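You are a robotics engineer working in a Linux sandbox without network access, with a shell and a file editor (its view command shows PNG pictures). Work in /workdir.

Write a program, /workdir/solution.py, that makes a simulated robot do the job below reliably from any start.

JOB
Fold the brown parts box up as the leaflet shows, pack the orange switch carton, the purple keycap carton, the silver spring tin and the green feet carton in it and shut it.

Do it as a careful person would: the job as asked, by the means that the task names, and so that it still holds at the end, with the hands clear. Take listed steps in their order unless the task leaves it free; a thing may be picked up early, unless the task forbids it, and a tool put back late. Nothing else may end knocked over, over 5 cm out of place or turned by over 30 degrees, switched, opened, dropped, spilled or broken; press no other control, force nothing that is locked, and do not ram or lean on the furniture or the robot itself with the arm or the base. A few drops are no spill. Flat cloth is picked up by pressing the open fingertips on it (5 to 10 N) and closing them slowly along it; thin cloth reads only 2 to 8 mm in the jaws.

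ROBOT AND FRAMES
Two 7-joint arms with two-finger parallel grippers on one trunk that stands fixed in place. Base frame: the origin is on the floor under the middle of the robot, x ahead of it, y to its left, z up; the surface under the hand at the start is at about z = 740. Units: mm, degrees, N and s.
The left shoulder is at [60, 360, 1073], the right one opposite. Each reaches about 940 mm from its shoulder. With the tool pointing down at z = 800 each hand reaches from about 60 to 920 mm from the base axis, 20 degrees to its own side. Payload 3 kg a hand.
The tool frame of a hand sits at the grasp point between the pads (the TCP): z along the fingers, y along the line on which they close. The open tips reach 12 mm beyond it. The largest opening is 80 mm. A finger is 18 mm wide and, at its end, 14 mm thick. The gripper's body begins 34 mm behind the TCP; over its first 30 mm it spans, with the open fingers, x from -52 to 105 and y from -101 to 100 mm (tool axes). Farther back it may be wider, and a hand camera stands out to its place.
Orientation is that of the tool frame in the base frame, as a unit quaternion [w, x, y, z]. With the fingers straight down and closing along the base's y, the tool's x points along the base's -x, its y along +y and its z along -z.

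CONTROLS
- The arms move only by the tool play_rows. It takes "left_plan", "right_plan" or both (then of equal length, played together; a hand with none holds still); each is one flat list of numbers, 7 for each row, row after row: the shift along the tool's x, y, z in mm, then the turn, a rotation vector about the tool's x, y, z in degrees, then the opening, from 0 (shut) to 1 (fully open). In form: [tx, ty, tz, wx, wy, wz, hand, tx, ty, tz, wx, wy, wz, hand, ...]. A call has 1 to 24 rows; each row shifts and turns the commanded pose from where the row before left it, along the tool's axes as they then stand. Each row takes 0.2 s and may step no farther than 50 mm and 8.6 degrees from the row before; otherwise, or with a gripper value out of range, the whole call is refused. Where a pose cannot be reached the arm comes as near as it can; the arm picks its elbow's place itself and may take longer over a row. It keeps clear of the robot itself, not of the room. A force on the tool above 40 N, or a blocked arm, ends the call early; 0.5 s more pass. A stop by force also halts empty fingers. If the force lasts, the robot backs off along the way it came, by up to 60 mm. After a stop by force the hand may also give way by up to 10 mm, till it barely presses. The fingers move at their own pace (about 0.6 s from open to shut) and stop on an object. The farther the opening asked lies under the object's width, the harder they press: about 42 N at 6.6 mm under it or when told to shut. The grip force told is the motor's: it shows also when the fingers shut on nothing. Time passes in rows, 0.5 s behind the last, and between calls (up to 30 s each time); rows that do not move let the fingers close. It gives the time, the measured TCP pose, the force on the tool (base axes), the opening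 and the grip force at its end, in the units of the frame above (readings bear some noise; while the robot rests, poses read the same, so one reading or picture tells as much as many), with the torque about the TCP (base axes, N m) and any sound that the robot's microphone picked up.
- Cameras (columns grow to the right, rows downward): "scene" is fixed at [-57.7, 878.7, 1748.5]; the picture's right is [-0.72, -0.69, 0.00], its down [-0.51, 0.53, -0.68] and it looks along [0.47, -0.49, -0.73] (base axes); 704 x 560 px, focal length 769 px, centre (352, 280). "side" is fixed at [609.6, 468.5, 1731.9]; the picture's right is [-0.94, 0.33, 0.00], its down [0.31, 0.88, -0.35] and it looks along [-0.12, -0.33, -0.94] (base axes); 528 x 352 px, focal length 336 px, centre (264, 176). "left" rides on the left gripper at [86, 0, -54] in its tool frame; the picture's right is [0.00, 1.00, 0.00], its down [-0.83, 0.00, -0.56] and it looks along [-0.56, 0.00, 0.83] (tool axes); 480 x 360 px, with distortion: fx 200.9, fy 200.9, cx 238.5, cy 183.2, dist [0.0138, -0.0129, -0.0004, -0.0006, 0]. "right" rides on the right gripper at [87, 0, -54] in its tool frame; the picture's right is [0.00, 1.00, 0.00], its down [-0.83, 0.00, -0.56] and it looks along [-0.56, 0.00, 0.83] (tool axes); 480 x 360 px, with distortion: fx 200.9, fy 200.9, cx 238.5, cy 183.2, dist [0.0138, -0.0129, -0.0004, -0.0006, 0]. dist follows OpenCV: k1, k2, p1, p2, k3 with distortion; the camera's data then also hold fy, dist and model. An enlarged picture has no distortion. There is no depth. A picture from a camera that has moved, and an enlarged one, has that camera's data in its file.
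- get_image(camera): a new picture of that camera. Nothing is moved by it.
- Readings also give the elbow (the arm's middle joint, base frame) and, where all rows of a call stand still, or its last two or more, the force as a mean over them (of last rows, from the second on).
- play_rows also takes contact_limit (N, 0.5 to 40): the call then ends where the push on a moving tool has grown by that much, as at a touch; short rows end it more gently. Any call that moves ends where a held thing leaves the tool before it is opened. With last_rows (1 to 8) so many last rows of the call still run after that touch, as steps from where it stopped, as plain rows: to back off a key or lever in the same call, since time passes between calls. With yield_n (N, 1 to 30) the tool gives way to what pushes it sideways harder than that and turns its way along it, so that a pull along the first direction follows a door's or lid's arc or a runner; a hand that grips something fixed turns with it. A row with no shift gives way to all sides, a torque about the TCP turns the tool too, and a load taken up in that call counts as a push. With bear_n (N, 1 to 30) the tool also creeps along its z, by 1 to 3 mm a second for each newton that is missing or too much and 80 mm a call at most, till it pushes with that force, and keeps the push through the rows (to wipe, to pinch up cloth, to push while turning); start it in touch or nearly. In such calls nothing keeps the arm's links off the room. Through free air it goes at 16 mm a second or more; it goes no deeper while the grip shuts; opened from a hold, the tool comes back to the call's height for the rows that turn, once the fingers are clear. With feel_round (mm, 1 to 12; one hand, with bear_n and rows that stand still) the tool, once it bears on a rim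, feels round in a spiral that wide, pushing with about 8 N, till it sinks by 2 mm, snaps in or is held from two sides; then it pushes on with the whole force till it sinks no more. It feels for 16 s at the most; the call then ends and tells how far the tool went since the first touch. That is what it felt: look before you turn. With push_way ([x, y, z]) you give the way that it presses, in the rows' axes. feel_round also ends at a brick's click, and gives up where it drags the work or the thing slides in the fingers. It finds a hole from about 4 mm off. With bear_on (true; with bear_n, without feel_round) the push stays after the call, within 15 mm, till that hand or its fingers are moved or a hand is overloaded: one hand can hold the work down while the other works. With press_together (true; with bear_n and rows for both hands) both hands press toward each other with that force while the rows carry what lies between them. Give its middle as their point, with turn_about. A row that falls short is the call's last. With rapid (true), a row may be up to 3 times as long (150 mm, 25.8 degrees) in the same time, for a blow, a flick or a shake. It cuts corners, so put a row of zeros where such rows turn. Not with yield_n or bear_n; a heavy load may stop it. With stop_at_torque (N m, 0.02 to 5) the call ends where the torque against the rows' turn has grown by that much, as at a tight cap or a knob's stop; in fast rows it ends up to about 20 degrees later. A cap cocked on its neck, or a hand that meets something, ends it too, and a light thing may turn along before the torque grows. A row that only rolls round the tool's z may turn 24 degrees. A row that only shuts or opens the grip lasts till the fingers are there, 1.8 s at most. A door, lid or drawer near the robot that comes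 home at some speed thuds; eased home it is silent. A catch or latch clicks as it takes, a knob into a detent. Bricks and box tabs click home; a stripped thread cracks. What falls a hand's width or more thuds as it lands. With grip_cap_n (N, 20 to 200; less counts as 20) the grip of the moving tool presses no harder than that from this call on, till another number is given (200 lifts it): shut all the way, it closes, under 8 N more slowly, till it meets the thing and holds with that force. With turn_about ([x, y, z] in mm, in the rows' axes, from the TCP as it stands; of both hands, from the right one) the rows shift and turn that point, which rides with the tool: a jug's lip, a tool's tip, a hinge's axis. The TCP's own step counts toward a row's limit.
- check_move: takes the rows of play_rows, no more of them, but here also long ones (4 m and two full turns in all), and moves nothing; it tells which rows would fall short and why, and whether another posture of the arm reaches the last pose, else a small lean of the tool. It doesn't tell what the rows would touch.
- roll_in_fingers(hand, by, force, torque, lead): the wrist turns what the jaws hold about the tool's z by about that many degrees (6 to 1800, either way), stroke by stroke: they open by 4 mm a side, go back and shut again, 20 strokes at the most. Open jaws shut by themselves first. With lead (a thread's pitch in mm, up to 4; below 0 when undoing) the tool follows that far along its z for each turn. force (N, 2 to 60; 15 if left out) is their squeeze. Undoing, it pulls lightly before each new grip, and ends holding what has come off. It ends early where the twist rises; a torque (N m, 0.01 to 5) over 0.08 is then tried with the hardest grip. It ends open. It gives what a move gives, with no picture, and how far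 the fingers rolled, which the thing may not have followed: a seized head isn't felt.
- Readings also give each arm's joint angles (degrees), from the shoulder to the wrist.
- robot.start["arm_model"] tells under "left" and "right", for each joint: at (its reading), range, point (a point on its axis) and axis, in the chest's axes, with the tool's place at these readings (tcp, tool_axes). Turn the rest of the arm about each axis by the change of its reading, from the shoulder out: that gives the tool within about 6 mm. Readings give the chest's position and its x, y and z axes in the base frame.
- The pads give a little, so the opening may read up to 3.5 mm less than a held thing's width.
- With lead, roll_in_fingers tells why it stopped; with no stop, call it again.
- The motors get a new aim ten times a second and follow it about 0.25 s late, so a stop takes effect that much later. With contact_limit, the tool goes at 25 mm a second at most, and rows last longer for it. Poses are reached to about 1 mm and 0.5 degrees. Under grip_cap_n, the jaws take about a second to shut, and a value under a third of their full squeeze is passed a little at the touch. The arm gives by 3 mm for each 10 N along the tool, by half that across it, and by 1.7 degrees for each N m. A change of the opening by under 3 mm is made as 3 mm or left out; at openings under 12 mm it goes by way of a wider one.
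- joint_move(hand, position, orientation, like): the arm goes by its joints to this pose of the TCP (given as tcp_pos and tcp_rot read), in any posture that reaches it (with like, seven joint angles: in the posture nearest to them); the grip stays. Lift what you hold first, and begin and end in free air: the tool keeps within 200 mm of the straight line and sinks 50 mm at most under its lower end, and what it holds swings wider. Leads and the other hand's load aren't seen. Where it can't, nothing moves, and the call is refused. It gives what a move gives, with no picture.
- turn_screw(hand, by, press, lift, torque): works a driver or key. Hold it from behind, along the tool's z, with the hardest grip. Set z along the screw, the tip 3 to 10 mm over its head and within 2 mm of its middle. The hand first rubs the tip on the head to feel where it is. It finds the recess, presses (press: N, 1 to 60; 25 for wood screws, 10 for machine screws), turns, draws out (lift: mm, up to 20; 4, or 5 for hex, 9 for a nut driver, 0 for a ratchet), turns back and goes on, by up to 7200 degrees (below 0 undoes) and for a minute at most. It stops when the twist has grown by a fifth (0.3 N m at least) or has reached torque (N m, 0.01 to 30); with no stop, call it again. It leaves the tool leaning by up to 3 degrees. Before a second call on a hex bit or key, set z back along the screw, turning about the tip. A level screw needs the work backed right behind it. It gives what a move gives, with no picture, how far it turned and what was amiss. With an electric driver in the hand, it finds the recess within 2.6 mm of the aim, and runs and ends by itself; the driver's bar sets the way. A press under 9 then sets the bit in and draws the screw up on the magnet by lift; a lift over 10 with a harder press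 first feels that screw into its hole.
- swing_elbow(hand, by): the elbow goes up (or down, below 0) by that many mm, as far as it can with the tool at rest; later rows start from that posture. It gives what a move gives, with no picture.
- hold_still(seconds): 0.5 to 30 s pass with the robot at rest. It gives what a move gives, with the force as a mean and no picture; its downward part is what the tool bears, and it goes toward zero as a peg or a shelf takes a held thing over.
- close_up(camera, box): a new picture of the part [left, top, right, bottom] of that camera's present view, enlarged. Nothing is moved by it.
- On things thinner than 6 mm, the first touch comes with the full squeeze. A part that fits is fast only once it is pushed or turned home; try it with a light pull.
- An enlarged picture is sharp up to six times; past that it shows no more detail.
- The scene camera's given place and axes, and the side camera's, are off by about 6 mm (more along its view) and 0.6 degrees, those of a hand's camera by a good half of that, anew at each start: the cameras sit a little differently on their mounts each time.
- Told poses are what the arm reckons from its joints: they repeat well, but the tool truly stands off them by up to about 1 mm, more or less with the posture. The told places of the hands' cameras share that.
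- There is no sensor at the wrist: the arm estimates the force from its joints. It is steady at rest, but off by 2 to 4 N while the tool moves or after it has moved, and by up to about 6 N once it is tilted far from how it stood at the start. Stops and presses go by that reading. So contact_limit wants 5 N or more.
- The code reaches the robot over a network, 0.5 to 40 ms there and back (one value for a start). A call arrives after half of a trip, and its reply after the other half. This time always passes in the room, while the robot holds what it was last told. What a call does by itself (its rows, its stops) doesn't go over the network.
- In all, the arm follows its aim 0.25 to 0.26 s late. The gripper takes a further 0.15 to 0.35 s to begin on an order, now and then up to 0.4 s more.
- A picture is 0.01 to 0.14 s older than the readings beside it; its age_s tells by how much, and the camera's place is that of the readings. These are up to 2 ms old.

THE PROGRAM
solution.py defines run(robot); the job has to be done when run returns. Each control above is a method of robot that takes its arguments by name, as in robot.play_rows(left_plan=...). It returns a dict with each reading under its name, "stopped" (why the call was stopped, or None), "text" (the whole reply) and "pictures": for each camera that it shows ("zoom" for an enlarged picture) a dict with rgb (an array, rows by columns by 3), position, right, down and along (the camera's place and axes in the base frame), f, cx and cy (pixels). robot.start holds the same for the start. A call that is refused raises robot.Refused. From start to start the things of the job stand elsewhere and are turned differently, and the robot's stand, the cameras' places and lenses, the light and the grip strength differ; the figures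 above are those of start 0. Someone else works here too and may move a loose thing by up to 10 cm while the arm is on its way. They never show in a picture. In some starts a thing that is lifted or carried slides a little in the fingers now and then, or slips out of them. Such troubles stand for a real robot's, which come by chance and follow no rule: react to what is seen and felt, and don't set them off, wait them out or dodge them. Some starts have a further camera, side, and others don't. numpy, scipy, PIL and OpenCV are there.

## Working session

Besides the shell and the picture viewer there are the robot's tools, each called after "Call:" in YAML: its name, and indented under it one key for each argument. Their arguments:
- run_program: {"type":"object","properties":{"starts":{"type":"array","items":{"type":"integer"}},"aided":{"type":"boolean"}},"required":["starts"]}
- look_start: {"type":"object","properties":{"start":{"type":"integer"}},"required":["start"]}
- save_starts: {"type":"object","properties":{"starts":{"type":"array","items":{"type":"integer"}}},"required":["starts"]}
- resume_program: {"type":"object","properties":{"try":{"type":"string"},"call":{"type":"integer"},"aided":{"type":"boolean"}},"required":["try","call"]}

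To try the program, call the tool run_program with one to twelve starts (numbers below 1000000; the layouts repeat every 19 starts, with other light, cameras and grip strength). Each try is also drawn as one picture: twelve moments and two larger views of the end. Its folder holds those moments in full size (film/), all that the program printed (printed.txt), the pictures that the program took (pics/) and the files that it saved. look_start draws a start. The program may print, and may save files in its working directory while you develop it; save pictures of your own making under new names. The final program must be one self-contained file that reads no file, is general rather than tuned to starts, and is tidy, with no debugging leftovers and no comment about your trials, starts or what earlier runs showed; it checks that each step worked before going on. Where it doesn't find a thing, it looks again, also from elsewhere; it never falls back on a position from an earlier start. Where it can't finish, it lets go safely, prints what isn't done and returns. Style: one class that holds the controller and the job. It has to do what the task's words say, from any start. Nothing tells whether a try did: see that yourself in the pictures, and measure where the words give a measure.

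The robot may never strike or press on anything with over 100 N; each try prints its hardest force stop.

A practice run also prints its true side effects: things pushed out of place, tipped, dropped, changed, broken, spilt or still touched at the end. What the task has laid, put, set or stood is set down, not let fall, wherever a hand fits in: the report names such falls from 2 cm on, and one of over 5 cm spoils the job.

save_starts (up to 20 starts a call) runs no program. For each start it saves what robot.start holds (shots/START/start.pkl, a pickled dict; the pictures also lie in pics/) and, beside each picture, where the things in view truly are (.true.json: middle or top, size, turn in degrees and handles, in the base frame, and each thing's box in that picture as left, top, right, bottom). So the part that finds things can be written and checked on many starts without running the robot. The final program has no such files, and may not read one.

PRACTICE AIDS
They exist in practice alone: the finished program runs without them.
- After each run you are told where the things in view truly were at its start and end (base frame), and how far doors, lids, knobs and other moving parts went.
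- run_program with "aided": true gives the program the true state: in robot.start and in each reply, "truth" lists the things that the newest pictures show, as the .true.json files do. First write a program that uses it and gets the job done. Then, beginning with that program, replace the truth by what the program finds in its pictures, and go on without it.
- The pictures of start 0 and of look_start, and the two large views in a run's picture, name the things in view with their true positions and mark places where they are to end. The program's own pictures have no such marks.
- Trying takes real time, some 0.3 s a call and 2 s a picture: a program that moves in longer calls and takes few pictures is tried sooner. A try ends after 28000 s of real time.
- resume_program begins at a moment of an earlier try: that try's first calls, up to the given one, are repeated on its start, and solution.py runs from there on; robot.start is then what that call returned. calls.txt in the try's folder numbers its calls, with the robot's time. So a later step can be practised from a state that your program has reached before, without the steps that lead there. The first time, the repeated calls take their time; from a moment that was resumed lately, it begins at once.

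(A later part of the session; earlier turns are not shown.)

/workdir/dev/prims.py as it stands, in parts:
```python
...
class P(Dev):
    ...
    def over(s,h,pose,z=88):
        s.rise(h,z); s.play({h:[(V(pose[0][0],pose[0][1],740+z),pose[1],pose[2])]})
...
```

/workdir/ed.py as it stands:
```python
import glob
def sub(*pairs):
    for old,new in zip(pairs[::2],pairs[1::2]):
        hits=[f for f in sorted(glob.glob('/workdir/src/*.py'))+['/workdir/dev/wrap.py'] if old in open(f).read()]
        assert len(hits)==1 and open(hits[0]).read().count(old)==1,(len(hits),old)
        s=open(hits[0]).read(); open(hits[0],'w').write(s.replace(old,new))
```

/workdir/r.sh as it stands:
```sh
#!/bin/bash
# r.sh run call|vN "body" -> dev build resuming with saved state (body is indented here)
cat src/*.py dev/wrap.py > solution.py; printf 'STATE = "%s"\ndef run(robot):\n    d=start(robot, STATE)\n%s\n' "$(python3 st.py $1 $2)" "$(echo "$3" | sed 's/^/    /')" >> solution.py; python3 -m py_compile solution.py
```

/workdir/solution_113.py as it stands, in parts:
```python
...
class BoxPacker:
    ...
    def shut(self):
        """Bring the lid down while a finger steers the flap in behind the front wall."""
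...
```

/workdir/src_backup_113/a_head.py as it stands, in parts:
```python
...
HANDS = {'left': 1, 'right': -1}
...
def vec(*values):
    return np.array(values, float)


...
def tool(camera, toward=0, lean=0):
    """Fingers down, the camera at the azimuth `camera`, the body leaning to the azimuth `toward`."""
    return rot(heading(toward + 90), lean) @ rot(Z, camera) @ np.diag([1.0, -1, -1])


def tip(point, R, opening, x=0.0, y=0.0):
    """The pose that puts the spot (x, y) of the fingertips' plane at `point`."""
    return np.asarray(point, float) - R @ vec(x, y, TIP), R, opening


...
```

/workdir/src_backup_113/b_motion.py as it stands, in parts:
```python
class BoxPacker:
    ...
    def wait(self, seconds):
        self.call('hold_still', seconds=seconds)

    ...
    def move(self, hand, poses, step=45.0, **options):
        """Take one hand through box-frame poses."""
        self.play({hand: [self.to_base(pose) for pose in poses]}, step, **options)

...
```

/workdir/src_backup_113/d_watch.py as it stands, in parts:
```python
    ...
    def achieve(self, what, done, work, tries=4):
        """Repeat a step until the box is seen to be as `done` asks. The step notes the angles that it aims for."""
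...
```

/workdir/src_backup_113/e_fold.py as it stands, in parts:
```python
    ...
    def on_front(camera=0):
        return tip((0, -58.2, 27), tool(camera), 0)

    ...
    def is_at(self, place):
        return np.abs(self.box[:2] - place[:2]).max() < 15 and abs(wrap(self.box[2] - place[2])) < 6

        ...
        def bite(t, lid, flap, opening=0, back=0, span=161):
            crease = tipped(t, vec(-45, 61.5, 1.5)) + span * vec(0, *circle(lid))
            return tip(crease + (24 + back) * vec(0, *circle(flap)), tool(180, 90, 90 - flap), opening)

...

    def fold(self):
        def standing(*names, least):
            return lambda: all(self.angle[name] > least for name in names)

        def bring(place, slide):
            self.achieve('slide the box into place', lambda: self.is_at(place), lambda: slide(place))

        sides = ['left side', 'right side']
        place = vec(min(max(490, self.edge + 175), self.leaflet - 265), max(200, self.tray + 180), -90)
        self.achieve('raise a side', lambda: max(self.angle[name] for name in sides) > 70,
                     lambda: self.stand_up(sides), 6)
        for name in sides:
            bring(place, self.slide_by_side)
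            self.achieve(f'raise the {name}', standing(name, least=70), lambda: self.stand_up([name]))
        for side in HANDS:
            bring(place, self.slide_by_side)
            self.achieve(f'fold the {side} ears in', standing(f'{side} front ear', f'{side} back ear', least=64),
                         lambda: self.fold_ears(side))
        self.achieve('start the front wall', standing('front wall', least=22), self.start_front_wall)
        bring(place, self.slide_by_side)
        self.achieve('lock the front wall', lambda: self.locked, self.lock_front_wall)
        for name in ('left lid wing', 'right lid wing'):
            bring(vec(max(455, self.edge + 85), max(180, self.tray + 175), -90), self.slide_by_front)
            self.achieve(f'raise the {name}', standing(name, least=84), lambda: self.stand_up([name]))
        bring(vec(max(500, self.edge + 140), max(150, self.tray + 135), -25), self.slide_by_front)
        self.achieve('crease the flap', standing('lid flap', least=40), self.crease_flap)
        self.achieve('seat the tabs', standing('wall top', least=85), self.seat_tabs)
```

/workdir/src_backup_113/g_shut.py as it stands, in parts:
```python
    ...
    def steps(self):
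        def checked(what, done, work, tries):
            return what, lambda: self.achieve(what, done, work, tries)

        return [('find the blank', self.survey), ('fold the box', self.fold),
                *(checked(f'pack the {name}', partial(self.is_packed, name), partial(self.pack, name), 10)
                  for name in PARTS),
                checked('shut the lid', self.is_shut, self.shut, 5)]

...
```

View /workdir/tmp/leaf.png

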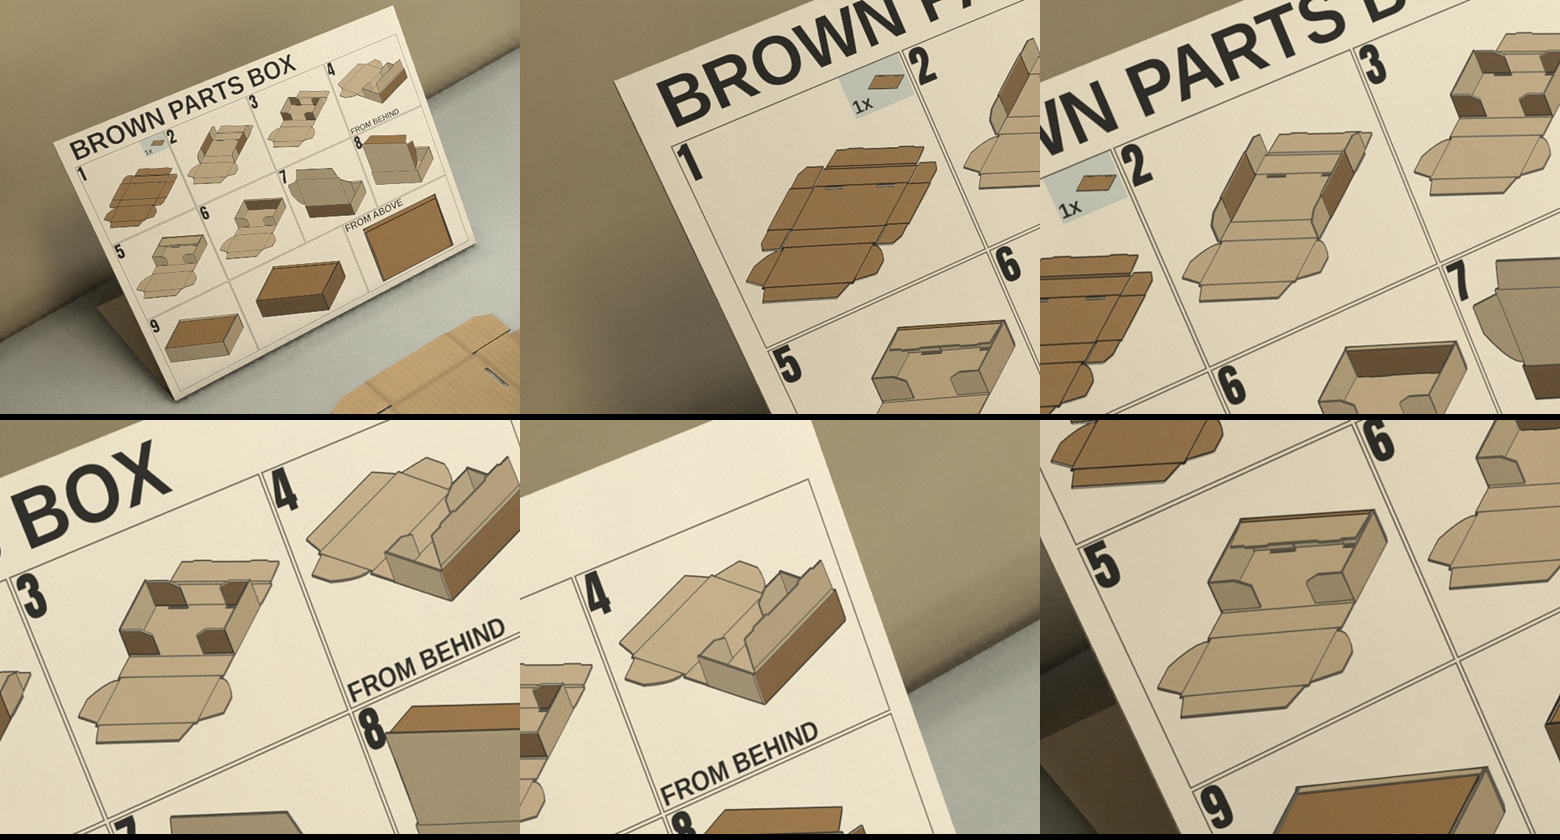

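```bash
cd /workdir
cat dev/wrap.py; cat st.py tr.py; cat runs/106_start3017/states.txt 2>/dev/null | cut -c1-160 | head -40; ls runs/106_start3017 | head -80 | tr '\n' ' '
```

```text
# ---- development wrapper
import builtins, pickle, sys, traceback
np.set_printoptions(precision=1, suppress=True, linewidth=200)
LOG = open('log.txt', 'w'); TRACE = open('trace.pkl', 'wb')
def print(*a): builtins.print(f'#{D.n if D else 0}', *a, file=LOG, flush=True)
D = None
def short(n): return ''.join(w[0] for w in n.split()) if ' ' in n else n
class Dev(BoxPacker):
    keys = (); n = 0; k = 0; carrying = None; step = ''
    def pick(s, name):
        s.carrying = None; r = super().pick(name); s.carrying = name; return r
    def achieve(s, what, *a, **k):
        s.step = what; super().achieve(what, *a, **k)
    def call(s, control, **a):
        s.n += 1; r = super().call(control, **a)
        if r.get('heard'): print('HEARD', r['heard'])
        odd = [k for k in r if k not in s.robot.start and k not in ('heard', 'truth', 'stopped') and k not in s.keys and control != 'check_move']
        odd = [k for k in odd if 'joints allow' not in k and 'stopped in' not in k and 'mean' not in k and k != 'taken']
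        if odd: s.keys = (*s.keys, *odd); print('KEY', [(k, str(r[k])[:150]) for k in odd])
        f = sys._getframe(1); who = []
        while f: who.append(f.f_code.co_name); f = f.f_back
        pickle.dump(dict(n=s.n, control=control, args=a, who=[w for w in who if w not in ('call', 'play', 'move', 'nudge', 'travel')][:3], aim=dict(s.aim), box=s.box,
                         reply={k: v for k, v in r.items() if k not in ('pictures', 'truth', 'text')}, text=r['text'][:1500] if control != 'get_image' else ''), TRACE); TRACE.flush()
        if control == 'get_image':
            for t in r.get('truth', []):
                name = t['name'].replace('brown parts box ', ''); old = s.T.get(name)
                if old and 'now' not in t and 'brown' not in t['name'] and np.linalg.norm(vec(*t['centre']) - old['centre']) > 12 and (t['name'] != s.carrying or t.get('tilt', 0) % 180 > 3) and t['name'] not in s.packed: print('MOVED', name[:6], vec(*old['centre']), vec(*t['centre']), t.get('yaw'), t.get('tilt'))
                s.T[name] = t
        return r
    def true_box(s):
        b = s.T.get('brown parts box')
        if not b: return vec(0, 0, 0), {}
        return vec(*b['centre'][:2], b['yaw']), {n: s.T[n]['now'] for n in CREASES if n in s.T}
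    def photograph(s, hand):
        v = super().photograph(hand); s.k += 1; s.last_k = s.k
        keep = {k: (v[k].round().astype('u1') if k == 'rgb' else v[k]) for k in ('hand', 'K', 'eye', 'axes', 'rgb', 'hidden')}
        pickle.dump((keep, s.T, s.state()), open(f'v{s.k:03d}.pkl', 'wb'))
        return v
    def state(s): return {k: v for k, v in vars(s).items() if k not in ('robot', 'readings', 'T', 'tried')}
    def report(s, t):
        b, a = s.true_box(); e = s.box - b; e[2] = wrap(e[2])
        ch = [f"{short(n)}={a[n]:.0f}" + (f"/{s.angle[n]:.0f}" if abs(a[n] - s.angle[n]) > 5 else '') for n in a if abs(a[n] - s.shown.get(n, 0)) > 6 or abs(a[n] - s.angle[n]) > 10]
        s.shown = {**s.shown, **a}
        odd = np.abs(e).max() > 3 or s.tal[0] < .8 * s.tal[1]
        if odd or ch or not s.step.startswith('pack'): print(f"v{s.k} {short(s.step or t)} {s.box.round().astype(int).tolist()}".replace(', ', ','), f'ERR {e} {s.tal}' if odd else '', *ch)
    def fit_box(s, *a, **k):
        r = super().fit_box(*a, **k); s.tal = r[2]; s.fitted = r[0]; return r
    def survey(s):
        super().survey(); s.report('survey'); pickle.dump({k: getattr(s, k) for k in KEEP}, open(f's{s.n}.pkl', 'wb')); print('table', s.edge, s.leaflet, s.tray, s.tray_middle)
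    def inspect(s, *a):
        super().inspect(*a); s.report('insp')
        pickle.dump({k: getattr(s, k) for k in KEEP}, open(f's{s.n}.pkl', 'wb'))
    def approach(s, hand, *a, **k):
        u = s.untouched; s.fitted = s.box
        try: super().approach(hand, *a, **k)
        finally:
            d = s.fitted - s.box if u else 0
            if u and (s.tal[0] < .6 * s.tal[1] or np.linalg.norm(d) > 2.7): print('  appr', hand[0], f'v{s.k}', d, s.tal)
    def pinch(s, hand, *a, **k):
        try: super().pinch(hand, *a, **k)
        finally:
            if VERB: print('  pinch', hand[0], s.width(hand), s.lag(hand))
    def lift_edge(s, r):
        print('  lift', r.worker[0], short(r.name), *r[2:]) if len(s.tried) < 2 or [t.name for t in s.tried].count(r.name) > 1 or r.worker not in r.name else 0; super().lift_edge(r)
    def play(s, ways, *a, **k):
        super().play(ways, *a, **k)
        for h in ways:
            if VERB > 1:
                T = {x['name'].replace('brown parts box ', ''): x for c in CAMS for x in s.robot.get_image(camera=c).get('truth', [])}
                b = T.get('brown parts box')
                print(h[0], s.to_box(s.aim[h])[0] + TIP * s.to_box(s.aim[h])[1][:, 2], 'lag', s.lag(h), s.width(h), *[f"{short(n)}={T[n]['now']:.1f}" for n in WATCH if n in T], tabpos(T), *([vec(*b['centre'], b['yaw'], b['tilt']).astype(int)] if b and BOX else []))
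            p, R, _ = s.measured(h); e = np.linalg.norm(rotvec(R.T @ s.aim[h][1])); d = p - s.aim[h][0]
            if e > 2.5 or np.linalg.norm(d[:2]) > 7 or not -5 < d[2] < 14: print('  OFF', h[0], sys._getframe(2).f_code.co_name, d, f'{e:.1f}')
KEEP = ('box', 'angle', 'mount', 'white', 'edge', 'leaflet', 'tray', 'tray_middle', 'packed', 'locked', 'aim')
def tabpos(T):
    if not all(n in T and n in WATCH for n in ('front wall', 'wall top', 'inner wall')): return ''
    a = np.cumsum([T[n]['now'] for n in ('front wall', 'wall top', 'inner wall')])
    return 'tab %.2f %.2f' % tuple(vec(-61.5, 1.5) + sum(l * circle(180 - x) for l, x in zip((49.3, 6.7, 48.3), a)))
BOX = 0; VERB = 0; CAMS = (); WATCH = ()
def verb(watch=(), cams=('right',)): globals().update(VERB=2, WATCH=watch, CAMS=cams if watch else ())
def start(robot, state=None):
    global D
    D = Dev(robot); D.T = {}; D.shown = {}; D.tal = (1, 1)
    if state: vars(D).update(pickle.loads(__import__('base64').b64decode(state))); D.tried = []
    return D
def peek(d, t=''):
    r = d.robot.get_image(camera='scene'); T = {x['name'].replace('brown parts box ', ''): x for x in r.get('truth', [])}
    b = T.get('brown parts box', {})
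    print('PEEK', t, b.get('centre'), b.get('yaw'), b.get('tilt'), *[f"{short(n)}={T[n]['now']:.0f}" for n in ('back wall', 'lid', 'lid flap', 'left lid wing', 'right lid wing') if n in T])

def true_part(s, name):
    t = s.T.get(name)
    return vec(*t['centre'][:2], t['yaw'] + (0 if name[0] == 'o' else 90), t['foot_top_z'][0]), t.get('tilt')
def fit_part(s, views, name, place):
    r = BoxPacker.fit_part(s, views, name, place)
    if name in s.T and not getattr(s, 'quiet', 0):
        t, tilt = true_part(s, name); e = (vec(*place) if r is None else r) - t; e[2] = wrap(2 * e[2]) / 2 * (name[0] != 's')
        if r is None or np.abs(e).max() > 2.5 or tilt % 180: print(f'  part {name[:3]} v{s.k}', 'NONE' if r is None else '', e, f'tilt {tilt}' if tilt else '')
    return r
Dev.fit_part = fit_part

def named(letter): return next(n for n in PARTS if n[0] == letter)
def drop(d, letter, where, height, lean=0, toward=0, shots=(), turn=None):
    """pick a part and let it fall at where(part's place)"""
    name = named(letter); d.untouched = False; d.stand_aside('left'); g = d.pick(name); d.carrying = None
    xy = np.asarray(where(g[0][:2]), float)[:2]; az = d.wrist('right', g)[0]
    if lean > 55:
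        d.nudge('right', opening=d.width('right') + 12); d.play({'right': [(g[0] + 2 * Z, tool(az, az, 20), d.aim['right'][2])]}); d.nudge('right', opening=0)
    az = az if turn is None else turn; pose = vec(*xy, TABLE + height), tool(az, az + toward, lean), 0
    d.travel({'right': pose}, 110); d.play({'right': [pose]}, 20); d.nudge('right', opening=OPEN); d.nudge('right', -50 * pose[1][:, 2]); d.rise('right', 150)
    for c in shots:
        d.travel({'right': (vec(xy[0] + 20, xy[1] - 15, TABLE + 210) + 70 * heading(c), tool(c), OPEN)}, 130); d.photograph('right')
    if not shots: d.photograph('right')
    t = d.T[name]; print('DROP', letter, f'v{d.k}', t['centre'], t['yaw'], t['tilt'])
def at_part(d, letter, off): return lambda p: vec(*d.T[named(letter)]['centre'][:2]) + off
S4 = (360, 270, 180, 90)
def search_upset(s, views, name, near):
    r = BoxPacker.search_upset(s, views, name, near); t = s.T[name]
    print(f'  upset {name[:3]} v{s.k}', *([r[0] - t['centre'], 'tilt %.0f/%d' % (np.degrees(np.arccos(abs(r[1][2, 2]))), t['tilt'])] if r else ['NONE']))
    return r
def best_grip(s, name, *a):
    s.quiet = True; g = BoxPacker.best_grip(s, name, *a); s.quiet = False; print('  grip', round(s.wrist('right', g)[0]), g[2], 'z', round(g[0][2] - 752)); return g
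def search_part(s, views, name, near):
    q = getattr(s, 'quiet', 0); s.quiet = True; r = BoxPacker.search_part(s, views, name, near); s.quiet = q
    if not q and name in s.T:
        t, tilt = true_part(s, name)
        if r is None or tilt % 180 or np.abs((r - t)[[0, 1, 3]]).max() > 3: print(f'  flat {name[:3]} v{s.k}', 'NONE' if r is None else (r - t)[[0, 1, 3]], f'tilt {tilt}')
    return r
Dev.search_upset = search_upset; Dev.best_grip = best_grip; Dev.search_part = search_part
def packed(d, letter):
    name = named(letter); d.packed.discard(name); d.seen[name] = d.measured('right')[0]; d.missed = []
    try: d.achieve('pack ' + letter, lambda: d.is_packed(name), partial(d.pack, name), 6)
    except Impasse as e: print('IMPASSE', e)
    t = d.T[name]; print('END', letter, d.to_box((vec(*t['centre']), np.eye(3), 0))[0], t['tilt'])
import sys,glob,pickle,base64,os
d=sorted(glob.glob(f'runs/{sys.argv[1]}*'))[0]; a=sys.argv[2]
if a[0]=='v':
    k=int(a[1:]); st=pickle.load(open(f'{d}/v{k+1:03d}.pkl','rb'))[2]; st['aim']=pickle.load(open(f'{d}/v{k:03d}.pkl','rb'))[2]['aim']
    st={k:st[k] for k in ('box','angle','mount','white','edge','leaflet','tray','tray_middle','packed','locked','aim')}
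else:
    n=max(int(os.path.basename(f)[1:-4]) for f in glob.glob(f'{d}/s[0-9]*.pkl') if int(os.path.basename(f)[1:-4])<=int(a))
    st=pickle.load(open(f'{d}/s{n}.pkl','rb'))
    if n!=int(a):
        from tr import trace
        c=[c for c in trace(sys.argv[1]) if c['n']==int(a)][0]; st.update(aim=c['aim'],box=c['box'])
print(base64.b64encode(pickle.dumps(st)).decode())
"""tr.py run_dir_prefix from to : per-call trace"""
import sys,glob,pickle,numpy as np
from scipy.spatial.transform import Rotation as Rot
np.set_printoptions(precision=1,suppress=True,linewidth=200)
def trace(p):
    f=open(sorted(glob.glob(f'runs/{p}*'))[0]+'/trace.pkl','rb'); out=[]
    while True:
        try: out.append(pickle.load(f))
        except EOFError: return out
def line(c):
    r=c['reply']; s=f"#{c['n']} {c['who'][0]}"
    if c['control']!='play_rows': s+=' '+c['control']
    b=c['box'] if c['box'] is not None else np.zeros(3); B=Rot.from_euler('z',-b[2],degrees=True).as_matrix()
    for h in('left','right'):
        if h+'_plan' in c['args'] and c['control']=='play_rows':
            p,R,o=c['aim'][h]; t=B@(p+12*R[:,2]-[b[0],b[1],740])
            s+=f" {h[0]}{len(c['args'][h+'_plan'])//7} {t.round()} lag{B@(np.array(r[h+'_tcp_pos'])-p)} w{r[h+'_gripper_width']} F{(B@np.array(r[h+'_wrist_force'])).round()}"
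    for k in r:
        if k in('stopped','heard') and r[k] or 'reach' in k: s+=f' {k}:{str(r[k])[:70]}'
    import re
    return re.sub(r'\.(?=[ \]])','',re.sub(' +',' ',s)).replace('[ ','[').replace(' ]',']')
if __name__=='__main__':
    for c in trace(sys.argv[1]):
        if int(sys.argv[2])<=c['n']<=int(sys.argv[3]) and c['control']!='get_image':
            print(line(c))
            if len(sys.argv)>4: print(c['text'])
calls.txt film film.png log.txt pics printed.txt s103.pkl s146.pkl s179.pkl s18.pkl s212.pkl s228.pkl s262.pkl s279.pkl s321.pkl s363.pkl s380.pkl s406.pkl s41.pkl s422.pkl s451.pkl s480.pkl s509.pkl s539.pkl s569.pkl s86.pkl solution.py trace.pkl v001.pkl v002.pkl v003.pkl v004.pkl v005.pkl v006.pkl v007.pkl v008.pkl v009.pkl v010.pkl v011.pkl v012.pkl v013.pkl v014.pkl v015.pkl v016.pkl v017.pkl v018.pkl v019.pkl v020.pkl v021.pkl v022.pkl v023.pkl v024.pkl v025.pkl v026.pkl v027.pkl v028.pkl v029.pkl v030.pkl v031.pkl v032.pkl v033.pkl v034.pkl v035.pkl v036.pkl v037.pkl v038.pkl v039.pkl v040.pkl v041.pkl v042.pkl v043.pkl v044.pkl v045.pkl v046.pkl v047.pkl v048.pkl v049.pkl v050.pkl v051.pkl v052.pkl 
```

```bash
cd /workdir; python3 - <<'E'
from ed import sub
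sub('''    def fold(self):
        def standing(*names, least):
            return lambda: all(self.angle[name] > least for name in names)

        def bring(place, slide):
            self.achieve('slide the box into place', lambda: self.is_at(place), lambda: slide(place))

        sides = ['left side', 'right side']
''','''    def standing(self, *names, least):
        return lambda: all(self.angle[name] > least for name in names)

    def bring(self, place):
        slide = self.slide_by_front if self.locked else self.slide_by_side
        self.achieve('slide the box into place', partial(self.is_at, place), partial(slide, place))

    def fold_walls(self):
        sides = ['left side', 'right side']
''')
s=open('src/e_fold.py').read()
i=s.index("        for name in sides:\n            bring(")
s=s[:i]+'''        for name in sides:
            self.bring(place)
            self.achieve(f'raise the {name}', self.standing(name, least=70), partial(self.stand_up, [name]))
        for side in HANDS:
            self.bring(place)
            self.achieve(f'fold the {side} ears in', self.standing(f'{side} front ear', f'{side} back ear', least=64),
                         partial(self.fold_ears, side))
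        self.achieve('start the front wall', self.standing('front wall', least=22), self.start_front_wall)
        self.bring(place)
        self.achieve('lock the front wall', lambda: self.locked, self.lock_front_wall)

    def fold_lid(self):
        across = vec(max(500, self.edge + 140), max(150, self.tray + 135), -25)
        for name in ('left lid wing', 'right lid wing'):
            self.bring(vec(max(455, self.edge + 85), max(180, self.tray + 175), -90))
            self.achieve(f'raise the {name}', self.standing(name, least=84), partial(self.stand_up, [name]))
        self.bring(across)
        self.achieve('crease the flap', self.standing('lid flap', least=40), self.crease_flap)
        self.achieve('seat the tabs', self.standing('wall top', least=85), self.seat_tabs)
'''
open('src/e_fold.py','w').write(s)
sub("('fold the box', self.fold),\n","('fold the walls', self.fold_walls),\n                ('fold the lid', self.fold_lid),\n")
E
./m.sh "d=start(robot); d.survey(); d.fold_walls(); d.bring(vec(max(500, d.edge + 140), max(150, d.tray + 135), -25))"
```

```text
(no output)
```

Call:
run_program:
  starts: [4008,3018,2008]
  aided: true

```text
start 4008: the program ran to its end; ended at 449 s after 255 calls; force stops 0; side effects: none; picture: runs/114_start4008/film.png
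truly, at the start (base frame, mm): brown parts box middle [544.0, 266.0, 741.0], turned 169.0 degrees; orange switch carton middle [445.0, -135.0, 754.0], turned -63.0 degrees; brown parts box inside top [543.0, 265.0, 743.0], turned 169.0 degrees; purple keycap carton middle [414.0, -253.0, 753.0], turned -70.0 degrees; silver spring tin middle [374.0, -161.0, 753.0], turned -66.0 degrees; green feet carton middle [485.0, -227.0, 753.0], turned -60.0 degrees; blue order tray middle [428.0, -192.0, 746.0], turned -66.0 degrees; brown parts box left side middle [663.0, 242.0, 741.0], turned to 0.0 degrees (shut 90.0, open 0.0); brown parts box front wall middle [561.0, 351.0, 741.0], turned to -0.0 degrees (shut 90.0, open 0.0); brown parts box left front ear middle [680.0, 328.0, 741.0], turned to -0.0 degrees (shut 90.0, open 0.0); brown parts box back wall middle [527.0, 182.0, 741.0], turned to -0.0 degrees (shut 90.0, open 0.0); brown parts box left back ear middle [645.0, 158.0, 741.0], turned to 0.0 degrees (shut 90.0, open 0.0); brown parts box wall top middle [566.0, 378.0, 741.0], turned to -0.0 degrees (shut 90.0, open 0.0); brown parts box inner wall middle [572.0, 405.0, 741.0], turned to -0.0 degrees (shut 90.0, open 0.0); brown parts box right side middle [425.0, 290.0, 741.0], turned to 0.0 degrees (shut 90.0, open 0.0); brown parts box lid middle [511.0, 102.0, 741.0], turned to -0.0 degrees (shut 90.0, open 0.0)
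truly, at the end (base frame, mm): brown parts box middle [501.0, 150.0, 741.0], turned -25.0 degrees; orange switch carton middle [445.0, -135.0, 754.0], turned -63.0 degrees; brown parts box inside top [501.0, 151.0, 743.0], turned -25.0 degrees; purple keycap carton middle [414.0, -253.0, 753.0], turned -70.0 degrees; silver spring tin middle [374.0, -161.0, 753.0], turned -66.0 degrees; green feet carton middle [485.0, -227.0, 753.0], turned -60.0 degrees; brown parts box wall top middle [476.0, 97.0, 791.0], turned to 78.8 degrees (shut 90.0, open 0.0); brown parts box right front ear middle [537.0, 68.0, 767.0], turned to 89.6 degrees (shut 90.0, open 0.0); brown parts box front wall middle [474.0, 94.0, 766.0], turned to 89.5 degrees (shut 90.0, open 0.0); brown parts box inner wall middle [477.0, 100.0, 768.0], turned to 100.2 degrees (shut 90.0, open 0.0); brown parts box left lid wing middle [474.0, 351.0, 742.0], turned to 0.5 degrees (shut 90.0, open 0.0); brown parts box right side middle [589.0, 109.0, 766.0], turned to 88.8 degrees (shut 90.0, open 0.0); brown parts box lid flap middle [604.0, 371.0, 742.0], turned to -0.0 degrees (shut 90.0, open 0.0); brown parts box lid middle [572.0, 301.0, 742.0], turned to 0.2 degrees (shut 90.0, open 0.0); brown parts box left back ear middle [463.0, 234.0, 767.0], turned to 85.6 degrees (shut 90.0, open 0.0); brown parts box left front ear middle [415.0, 126.0, 767.0], turned to 89.6 degrees (shut 90.0, open 0.0)
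truly, parts that move: brown parts box left side turns from 90 (shut) to 0 (open) degrees: 0 at the start, 0 to 139.2 on the way, 88.8 at the end; brown parts box front wall turns from 90 (shut) to 0 (open) degrees: -0 at the start, -0 to 91.2 on the way, 89.5 at the end; brown parts box left front ear turns from 90 (shut) to 0 (open) degrees: -0 at the start, -9.7 to 144.7 on the way, 89.6 at the end; brown parts box back wall turns from 90 (shut) to 0 (open) degrees: -0 at the start, -1 to 0.6 on the way, -0 at the end; brown parts box left back ear turns from 90 (shut) to 0 (open) degrees: 0 at the start, -9.6 to 145.4 on the way, 85.6 at the end; brown parts box wall top turns from 90 (shut) to 0 (open) degrees: -0 at the start, -0 to 80.7 on the way, 78.8 at the end; brown parts box inner wall turns from 90 (shut) to 0 (open) degrees: -0 at the start, -0 to 110.5 on the way, 100.2 at the end; brown parts box right side turns from 90 (shut) to 0 (open) degrees: 0 at the start, 0 to 136.4 on the way, 88.8 at the end

start 3018: the program ran to its end; ended at 445 s after 255 calls; force stops 0; side effects: none; picture: runs/114_start3018/film.png
truly, at the start (base frame, mm): brown parts box middle [435.0, 203.0, 741.0], turned -80.0 degrees; orange switch carton middle [447.0, -159.0, 754.0], turned 101.0 degrees; brown parts box inside top [436.0, 204.0, 743.0], turned -80.0 degrees; purple keycap carton middle [508.0, -54.0, 753.0], turned 94.0 degrees; silver spring tin middle [522.0, -153.0, 753.0], turned 98.0 degrees; green feet carton middle [432.0, -60.0, 753.0], turned 104.0 degrees; brown parts box left lid wing middle [584.0, 340.0, 741.0], turned to 0.0 degrees (shut 90.0, open 0.0); brown parts box left back ear middle [499.0, 337.0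, 741.0], turned to 0.0 degrees (shut 90.0, open 0.0); brown parts box lid middle [600.0, 231.0, 741.0], turned to -0.0 degrees (shut 90.0, open 0.0); brown parts box back wall middle [520.0, 218.0, 741.0], turned to -0.0 degrees (shut 90.0, open 0.0); brown parts box lid flap middle [675.0, 244.0, 741.0], turned to 0.0 degrees (shut 90.0, open 0.0); brown parts box left side middle [415.0, 323.0, 741.0], turned to 0.0 degrees (shut 90.0, open 0.0); brown parts box right lid wing middle [621.0, 123.0, 741.0], turned to 0.0 degrees (shut 90.0, open 0.0); brown parts box right back ear middle [539.0, 98.0, 741.0], turned to 0.0 degrees (shut 90.0, open 0.0); brown parts box left front ear middle [328.0, 308.0, 741.0], turned to -0.0 degrees (shut 90.0, open 0.0); brown parts box front wall middle [350.0, 189.0, 741.0], turned to -0.0 degrees (shut 90.0, open 0.0)
truly, at the end (base frame, mm): brown parts box middle [501.0, 151.0, 742.0], turned -25.0 degrees; orange switch carton middle [447.0, -159.0, 754.0], turned 101.0 degrees; brown parts box inside top [501.0, 152.0, 743.0], turned -25.0 degrees; purple keycap carton middle [508.0, -54.0, 753.0], turned 94.0 degrees; silver spring tin middle [522.0, -153.0, 753.0], turned 98.0 degrees; green feet carton middle [432.0, -60.0, 753.0], turned 104.0 degrees; brown parts box wall top middle [476.0, 98.0, 791.0], turned to 83.4 degrees (shut 90.0, open 0.0); brown parts box right front ear middle [537.0, 69.0, 767.0], turned to 89.6 degrees (shut 90.0, open 0.0); brown parts box front wall middle [475.0, 95.0, 766.0], turned to 89.4 degrees (shut 90.0, open 0.0); brown parts box inner wall middle [478.0, 101.0, 767.0], turned to 95.7 degrees (shut 90.0, open 0.0); brown parts box left lid wing middle [473.0, 351.0, 742.0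], turned to 0.5 degrees (shut 90.0, open 0.0); brown parts box right side middle [589.0, 110.0, 766.0], turned to 88.9 degrees (shut 90.0, open 0.0); brown parts box lid flap middle [604.0, 372.0, 742.0], turned to 0.0 degrees (shut 90.0, open 0.0); brown parts box lid middle [571.0, 302.0, 742.0], turned to 0.1 degrees (shut 90.0, open 0.0); blue order tray middle [478.0, -109.0, 746.0], turned 98.0 degrees; brown parts box left back ear middle [463.0, 235.0, 767.0], turned to 85.4 degrees (shut 90.0, open 0.0)
truly, parts that move: brown parts box left lid wing turns from 90 (shut) to 0 (open) degrees: 0 at the start, 0 to 0.5 on the way, 0.5 at the end; brown parts box left back ear turns from 90 (shut) to 0 (open) degrees: 0 at the start, -12.4 to 145.3 on the way, 85.4 at the end; brown parts box lid turns from 90 (shut) to 0 (open) degrees: -0 at the start, -0 to 0.1 on the way, 0.1 at the end; brown parts box back wall turns from 90 (shut) to 0 (open) degrees: -0 at the start, -1.2 to 0.8 on the way, -0.1 at the end; brown parts box lid flap turns from 90 (shut) to 0 (open) degrees: 0 at the start, 0 to 0 on the way, 0 at the end; brown parts box left side turns from 90 (shut) to 0 (open) degrees: 0 at the start, 0 to 140.5 on the way, 88.9 at the end; brown parts box right lid wing turns from 90 (shut) to 0 (open) degrees: 0 at the start, 0 to 0.2 on the way, 0.1 at the end; brown parts box right back ear turns from 90 (shut) to 0 (open) degrees: 0 at the start, -6.9 to 145.1 on the way, 85.2 at the end

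start 2008: the program ran to its end; ended at 431 s after 254 calls; force stops 0; side effects: none; picture: runs/114_start2008/film.png
truly, at the start (base frame, mm): brown parts box middle [464.0, 283.0, 741.0], turned -43.0 degrees; orange switch carton middle [452.0, -113.0, 754.0], turned -62.0 degrees; brown parts box inside top [465.0, 284.0, 743.0], turned -43.0 degrees; purple keycap carton middle [423.0, -231.0, 753.0], turned -69.0 degrees; silver spring tin middle [381.0, -140.0, 753.0], turned -65.0 degrees; green feet carton middle [494.0, -204.0, 753.0], turned -59.0 degrees; brown parts box right back ear middle [611.0, 264.0, 741.0], turned to 0.0 degrees (shut 90.0, open 0.0); brown parts box right side middle [553.0, 201.0, 741.0], turned to 0.0 degrees (shut 90.0, open 0.0); brown parts box right lid wing middle [660.0, 333.0, 741.0], turned to 0.0 degrees (shut 90.0, open 0.0); blue order tray middle [436.0, -169.0, 746.0], turned -65.0 degrees; brown parts box back wall middle [523.0, 346.0, 741.0], turned to -0.0 degrees (shut 90.0, open 0.0); brown parts box lid middle [578.0, 406.0, 741.0], turned to -0.0 degrees (shut 90.0, open 0.0); brown parts box right front ear middle [493.0, 137.0, 741.0], turned to -0.0 degrees (shut 90.0, open 0.0); teal t-shirt middle [479.0, -486.0, 786.0], its own corners (two of the hem, then the upper outer ends) [[577.0, -529.0, 742.0], [545.0, -510.0, 741.0], [576.0, -446.0, 770.0], [575.0, -460.0, 744.0]], the middle of its top edge [420.0, -465.0, 819.0], 12% lying open; brown parts box front wall middle [405.0, 220.0, 741.0], turned to -0.0 degrees (shut 90.0, open 0.0); brown parts box lid flap middle [630.0, 462.0, 741.0], turned to 0.0 degrees (shut 90.0, open 0.0)
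truly, at the end (base frame, mm): brown parts box middle [500.0, 150.0, 741.0], turned -25.0 degrees; orange switch carton middle [452.0, -113.0, 754.0], turned -62.0 degrees; brown parts box inside top [501.0, 152.0, 743.0], turned -25.0 degrees; purple keycap carton middle [423.0, -231.0, 753.0], turned -69.0 degrees; silver spring tin middle [381.0, -140.0, 753.0], turned -65.0 degrees; green feet carton middle [494.0, -204.0, 753.0], turned -59.0 degrees; brown parts box wall top middle [476.0, 97.0, 791.0], turned to 80.5 degrees (shut 90.0, open 0.0); brown parts box right front ear middle [537.0, 69.0, 767.0], turned to 89.6 degrees (shut 90.0, open 0.0); brown parts box front wall middle [474.0, 94.0, 766.0], turned to 89.5 degrees (shut 90.0, open 0.0); brown parts box inner wall middle [477.0, 101.0, 768.0], turned to 98.5 degrees (shut 90.0, open 0.0); brown parts box left lid wing middle [473.0, 351.0, 742.0], turned to 0.4 degrees (shut 90.0, open 0.0); brown parts box right side middle [588.0, 109.0, 766.0], turned to 88.8 degrees (shut 90.0, open 0.0); brown parts box lid flap middle [604.0, 371.0, 742.0], turned to -0.0 degrees (shut 90.0, open 0.0); brown parts box lid middle [571.0, 302.0, 742.0], turned to 0.2 degrees (shut 90.0, open 0.0); brown parts box left back ear middle [463.0, 235.0, 767.0], turned to 85.2 degrees (shut 90.0, open 0.0); brown parts box left front ear middle [414.0, 126.0, 767.0], turned to 89.6 degrees (shut 90.0, open 0.0)
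truly, parts that move: brown parts box right back ear turns from 90 (shut) to 0 (open) degrees: 0 at the start, -10 to 145.2 on the way, 84.7 at the end; brown parts box right side turns from 90 (shut) to 0 (open) degrees: 0 at the start, 0 to 139.4 on the way, 88.8 at the end; brown parts box right lid wing turns from 90 (shut) to 0 (open) degrees: 0 at the start, 0 to 0.2 on the way, 0.2 at the end; brown parts box back wall turns from 90 (shut) to 0 (open) degrees: -0 at the start, -0.9 to 0.5 on the way, 0 at the end; brown parts box lid turns from 90 (shut) to 0 (open) degrees: -0 at the start, -0 to 0.2 on the way, 0.2 at the end; brown parts box right front ear turns from 90 (shut) to 0 (open) degrees: -0 at the start, -10 to 145.2 on the way, 89.6 at the end; brown parts box front wall turns from 90 (shut) to 0 (open) degrees: -0 at the start, -0 to 91.1 on the way, 89.5 at the end; brown parts box lid flap turns from 90 (shut) to 0 (open) degrees: 0 at the start, 0 to 0 on the way, -0 at the end
```

```bash
cd /workdir; python3 tr.py 114_start4008 20 45; head -12 runs/114_start4008/log.txt;  PYTHONPATH=$PYTHONPATH:. python3 tmp/arms4.py 114_
```

```text
#20 stand_aside l5 [158 -294 218] lag[-0.6 0.7 0] w80.0 F[0 1 -0]
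#21 hover r8 [195 35 118] lag[-0.2 0.1 -0.4] w80.0 F[-1 -2 1]
#22 hover l9 [-62 -1 77] lag[-1.4 1.9 0.8] w48.1 F[-0 0 -2]
#25 pin l2 [-62 -1 10] lag[0.1 0 0.6] w48.1 F[-0 -0 -2]
#26 pin l5 [-62 -1 6] lag[0.1 0.3 1] w48.1 F[-0 1 -1]
#27 pin l5 [-62 -1 -3] lag[-0.6 0.2 9] w47.8 F[6 1 18]
#28 pin l1 [-62 -1 -4] lag[-0.7 0.2 10.2] w47.8 F[8 1 21]
#29 hover r2 [151 35 76] lag[0.5 0.6 0.2] w80.0 F[1 1 0]
#30 lift_edge r3 [112 35 7] lag[0.2 0.3 1] w80.0 F[-0 -2 0]
#31 lift_edge r7 [112 35 0] lag[0.5 0 2.4] w80.0 F[1 -5 3]
#32 lift_edge r13 [101 35 2] lag[2.5 0.4 1.2] w80.0 F[6 -2 1]
#33 lift_edge r13 [89 35 29] lag[4.1 0.3 0.9] w80.0 F[9 2 1]
#34 lift_edge r11 [131 35 10] lag[-0.1 0.8 0.2] w43.9 F[0 -0 0]
#35 lift_edge r2 [130 35 6] lag[-0.6 0.4 0.5] w43.9 F[0 -2 1]
#36 lift_edge r6 [118 35 6] lag[-0.1 0.6 0.3] w44.2 F[1 -1 -1]
#37 lift_edge r1 [118 35 6] lag[1.5 0.1 0.4] w44.4 F[3 1 -0]
#38 lift_edge r24 [102 35 38] lag[0 0.1 0.7] w44.4 F[2 -4 -1]
#39 lift_edge r14 [82 35 46] lag[-0.3 0.1 1.4] w44.4 F[2 -4 -1]
#40 wait hold_still
#41 lift_edge r10 [129 35 37] lag[-0.5 -0 1.3] w43.9 F[-1 -1 -1]
#42 hover r3 [191 35 76] lag[-0.2 0 0.9] w0.0 F[1 -1 -0]
#43 unpin l6 [-60 -1 11] lag[-0 0 0.5] w48.1 F[0 0 -1]
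#44 rise l1 [-60 -1 19] lag[-0.1 0 0.5] w48.1 F[-0 -0 -2]
#45 hover l3 [-62 -1 77] lag[-0.2 0.2 1.3] w48.1 F[1 -1 -1]
#18 v8 survey [545,267,168] 
#18 table 295.0 880.0 -65 [ 410. -210.]
#28   lift r rs 90 60 35
#62 v12 ras [547,266,169]  rs=80
#79 v16 stbip [491,200,269] 
#122 v20 rtls [493,201,269]  ls=82
#155 v24 ftlei [493,201,269]  lfe=85 lbe=86
#188 v28 ftrei [491,201,268]  rfe=85 rbe=85
#204 v32 stfw [492,203,268]  fw=30
#226 HEARD click, click
#226   OFF r press_tabs [ 0.8  1.2 14.8] 0.8
#238 v36 ltfw [492,203,267]  fw=30/90 wt=81 iw=98 ls=89 rs=89
114_2008 13  | 7 #134 unpi 1-1 p49,76 | 14 #39 wait 1-1 p29,46 | 15 #176 unpi 1-1 p35,60 | 33 #93 lift 1-1 p60,59
114_3018 16  | 9 #134 fold 1-1 p51,77 | 11 #177 unpi 1-1 p32,59 | 31 #100 wait 1-1 p58,64 | 64 #38 lift 1-1 p38,52
114_4008 18  | 8 #134 fold 1-1 p50,77 | 17 #176 fold 1-1 p36,60 | 33 #94 lift 1-1 p59,60 | 92 #39 lift 1-9 p35,19
```

```bash
cd /workdir; python3 - <<'E'
from ed import sub
sub('''        """Tip the box so that the flap is in the air, take it between the fingers and turn it over."""
        grip, nose = self.on_front(), vec(0, -63, 0)
''','''        """Tip the box so that the flap is in the air and take it between the fingers. By it raise the back wall,
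        then swing the lid open again while turning the flap over."""
        grip, nose = self.on_front(lean=20), vec(0, -63, 0)
''')
sub('''    def on_front(camera=0):
        return tip((0, -58.2, 27), tool(camera), 0)''','''    def on_front(camera=0, lean=0):
        return tip((0, -58.2, 27), tool(camera, 0, lean), 0)''')
sub('''        self.wait(4)
        self.move('left', [bite(0, a, np.interp(a, [8, 25], [115, 90])) for a in np.linspace(58, 8, 14)])
''','''        self.move('left', [bite(0, a, 90) for a in np.linspace(66, 90, 7)])
        self.wait(4)
        self.move('left', [bite(0, a, np.interp(a, [8, 25], [115, 90])) for a in np.linspace(86, 8, 21)])
''')
E
./r.sh 114_start3018 255 "verb(('back wall','lid','lid flap'),('scene',)); globals().update(BOX=1)
d.achieve('crease the flap', d.standing('lid flap', least=40), d.crease_flap, 1)"
```

```text
(no output)
```

Call:
resume_program:
  try: "114_start3018"
  call: 255
  aided: true

```text
start 3018: the program crashed; ended at 488 s after 51 calls; force stops 0; side effects: none; picture: runs/115_start3018/film.png
truly, at the start (base frame, mm): brown parts box middle [435.0, 203.0, 741.0], turned -80.0 degrees; orange switch carton middle [447.0, -159.0, 754.0], turned 101.0 degrees; brown parts box inside top [436.0, 204.0, 743.0], turned -80.0 degrees; purple keycap carton middle [508.0, -54.0, 753.0], turned 94.0 degrees; silver spring tin middle [522.0, -153.0, 753.0], turned 98.0 degrees; green feet carton middle [432.0, -60.0, 753.0], turned 104.0 degrees; brown parts box left lid wing middle [584.0, 340.0, 741.0], turned to 0.0 degrees (shut 90.0, open 0.0); brown parts box left back ear middle [499.0, 337.0, 741.0], turned to 0.0 degrees (shut 90.0, open 0.0); brown parts box lid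 middle [600.0, 231.0, 741.0], turned to -0.0 degrees (shut 90.0, open 0.0); brown parts box back wall middle [520.0, 218.0, 741.0], turned to -0.0 degrees (shut 90.0, open 0.0); brown parts box lid flap middle [675.0, 244.0, 741.0], turned to 0.0 degrees (shut 90.0, open 0.0); brown parts box left side middle [415.0, 323.0, 741.0], turned to 0.0 degrees (shut 90.0, open 0.0); brown parts box right lid wing middle [621.0, 123.0, 741.0], turned to 0.0 degrees (shut 90.0, open 0.0); brown parts box right back ear middle [539.0, 98.0, 741.0], turned to 0.0 degrees (shut 90.0, open 0.0); brown parts box left front ear middle [328.0, 308.0, 741.0], turned to -0.0 degrees (shut 90.0, open 0.0); brown parts box front wall middle [350.0, 189.0, 741.0], turned to -0.0 degrees (shut 90.0, open 0.0)
truly, at the end (base frame, mm): brown parts box middle [500.0, 152.0, 741.0], turned -25.0 degrees; orange switch carton middle [447.0, -159.0, 754.0], turned 101.0 degrees; brown parts box inside top [501.0, 154.0, 743.0], turned -25.0 degrees; purple keycap carton middle [508.0, -54.0, 753.0], turned 94.0 degrees; silver spring tin middle [522.0, -153.0, 753.0], turned 98.0 degrees; green feet carton middle [432.0, -60.0, 753.0], turned 104.0 degrees; brown parts box lid flap middle [594.0, 352.0, 829.0], turned to 3.5 degrees (shut 90.0, open 0.0); brown parts box left lid wing middle [468.0, 342.0, 790.0], turned to 0.5 degrees (shut 90.0, open 0.0); brown parts box wall top middle [476.0, 99.0, 791.0], turned to 82.5 degrees (shut 90.0, open 0.0); brown parts box lid middle [566.0, 293.0, 789.0], turned to 9.7 degrees (shut 90.0, open 0.0); brown parts box right front ear middle [537.0, 70.0, 767.0], turned to 89.6 degrees (shut 90.0, open 0.0); brown parts box front wall middle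 [474.0, 96.0, 766.0], turned to 89.4 degrees (shut 90.0, open 0.0); brown parts box inner wall middle [477.0, 102.0, 767.0], turned to 96.5 degrees (shut 90.0, open 0.0); brown parts box right side middle [588.0, 111.0, 766.0], turned to 89.0 degrees (shut 90.0, open 0.0); brown parts box left front ear middle [414.0, 128.0, 767.0], turned to 89.6 degrees (shut 90.0, open 0.0); blue order tray middle [478.0, -109.0, 746.0], turned 98.0 degrees
truly, parts that move: brown parts box left lid wing turns from 90 (shut) to 0 (open) degrees: 0 at the start, 0 to 0.5 on the way, 0.5 at the end; brown parts box left back ear turns from 90 (shut) to 0 (open) degrees: 0 at the start, -12.4 to 145.3 on the way, 86 at the end; brown parts box lid turns from 90 (shut) to 0 (open) degrees: -0 at the start, -0.3 to 31.9 on the way, 9.7 at the end; brown parts box back wall turns from 90 (shut) to 0 (open) degrees: -0 at the start, -1.4 to 21.4 on the way, 21.4 at the end; brown parts box lid flap turns from 90 (shut) to 0 (open) degrees: 0 at the start, -3.4 to 16.7 on the way, 3.5 at the end; brown parts box left side turns from 90 (shut) to 0 (open) degrees: 0 at the start, 0 to 140.5 on the way, 89 at the end; brown parts box right lid wing turns from 90 (shut) to 0 (open) degrees: 0 at the start, 0 to 0.2 on the way, 0.1 at the end; brown parts box right back ear turns from 90 (shut) to 0 (open) degrees: 0 at the start, -6.9 to 145.1 on the way, 85.9 at the end
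Traceback (most recent call last):
  File "solution.py", line 1624, in run
    d.achieve('crease the flap', d.standing('lid flap', least=40), d.crease_flap, 1)
    ~~~~~~~~~^^^^^^^^^^^^^^^^^^^^^^^^^^^^^^^^^^^^^^^^^^^^^^^^^^^^^^^^^^^^^^^^^^^^^^^
  File "solution.py", line 1498, in achieve
    s.step = what; super().achieve(what, *a, **k)
                   ~~~~~~~~~~~~~~~^^^^^^^^^^^^^^^
  File "solution.py", line 796, in achieve
    raise Impasse(f'could not {what}')
<run_path>.Impasse: could not crease the flap
```

```bash
cd /workdir; cat runs/115*/log.txt | cut -c1-200; PYTHONPATH=$PYTHONPATH:. python3 tmp/arms4.py 115_
```

```text
#1 l [-230.   373.8  218.4] lag [ 0.8  0.2 -0.3] 79.8  [501 151 742 -25   0]
#2 r [ 12.  -58.2  76.7] lag [-0.1  0.  -0.1] 40.0 bw=-0.1  [501 151 742 -25   0]
#5 r [ -0.  -58.2  27. ] lag [0.4 0.3 0.7] 40.0 bw=-0.1  [501 151 742 -25   0]
#6 r [ -0.  -58.2  27. ] lag [0.4 0.3 0.5] 9.4 bw=-0.2  [501 152 742 -25   0]
#6   pinch r 9.4 [0.4 0.3 0.5]
#7 r [ -0.  -80.6  96. ] lag [-0.1  0.7  1. ] 9.4 bw=-1.4  [491 131 864 -25  50]
#8 l [-45.  189.4 359.5] lag [-0.4  0.5  0.1] 79.8 lf=0.0  [491 131 864 -25  49]
#9 l [-45.  141.7 308.3] lag [-0.6  0.1  0.3] 79.8 lid=-0.3 lf=0.0  [491 131 864 -25  49]
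#10 l [-45.  141.7 308.3] lag [-0.7  0.2  0.4] 2.6 lid=-0.2 lf=0.0  [491 131 864 -25  49]
#11 r [ -0.  -58.2  27. ] lag [-0.1  0.5  1.2] 9.6 lid=31.9 lf=16.7  [501 153 744 -25   2]
#11 l [-45.  137.1 167.7] lag [-0.2 -0.   0. ] 2.6 lid=31.9 lf=16.6  [501 153 744 -25   2]
#12 KEY [('left hand out of reach, approached as far as the arm can', 'row 7 (row 7: the arm would meet the other arm; short by 10.0 mm and 0.0 degrees)')]
#12 crease the flap: left hand out of reach, approached as far as the arm can row 7 (row 7: the arm would meet the other arm; short by 10.0 mm and 0.0 degrees)
#13 l [-45.4  72.  186.2] lag [-0.   0.1 -0.1] 16.6 lid=25.3 lf=3.4  [501 152 743 -25   1]
#14 l [-45.4  72.  201.2] lag [-0.  -0.4 -0.1] 16.6 lid=24.2 lf=3.5  [500 152 743 -25   1]
#15 l [-45.4  72.  271.2] lag [ 0.1 -0.5 -0.3] 16.4 bw=21.4  [500 152 741 -25   0]
#16 r [ -0.  -58.2  27. ] lag [-0.4  0.5  0. ] 23.4 bw=21.4  [500 152 741 -25   0]
#17 r [ -0.  -58.2  42. ] lag [-0.8  0.3  0.7] 23.4 bw=21.4  [500 152 741 -25   0]
#18 r [ -0.  -58.2 112. ] lag [ 0.1 -0.3  0.2] 23.4 bw=21.4  [500 152 741 -25   0]
#19 l [-78.9 214.4 218.4] lag [-0.3  0.4  0.3] 80.0 lid=9.7 lf=3.5  [500 152 741 -25   0]
#19 r [  78.9 -124.4  218.4] lag [-0.2  0.5  0.4] 80.0 lid=9.7 lf=3.5  [500 152 741 -25   0]
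#22 l [-78.4 214.7 218.4] lag [0.1 0.2 0.2] 80.0 lid=9.7 lf=3.5  [500 152 741 -25   0]
#22 r [  78.4 -124.7  218.4] lag [-0.3  0.8  0.3] 80.0 lid=9.7 lf=3.5  [500 152 741 -25   0]
#25 l [-80.5 221.3 218.4] lag [-0.   0.1 -0.4] 80.0 lid=9.7 lf=3.5  [500 152 741 -25   0]
#25 r [  76.5 -117.9  218.4] lag [-0.4  0.9  0.4] 80.0 lid=9.7 lf=3.5  [500 152 741 -25   0]
#29 v8 ctf [500,152,-25] ERR [0.3 0.5 0. ] [559 739] fw=89 wt=82 iw=96 bw=-0/20 lid=10 ls=89 lfe=90 lbe=86 rs=89 rfe=90 rbe=85
115_3018 16  | 59 #12 crea 1-6 p77,80
```

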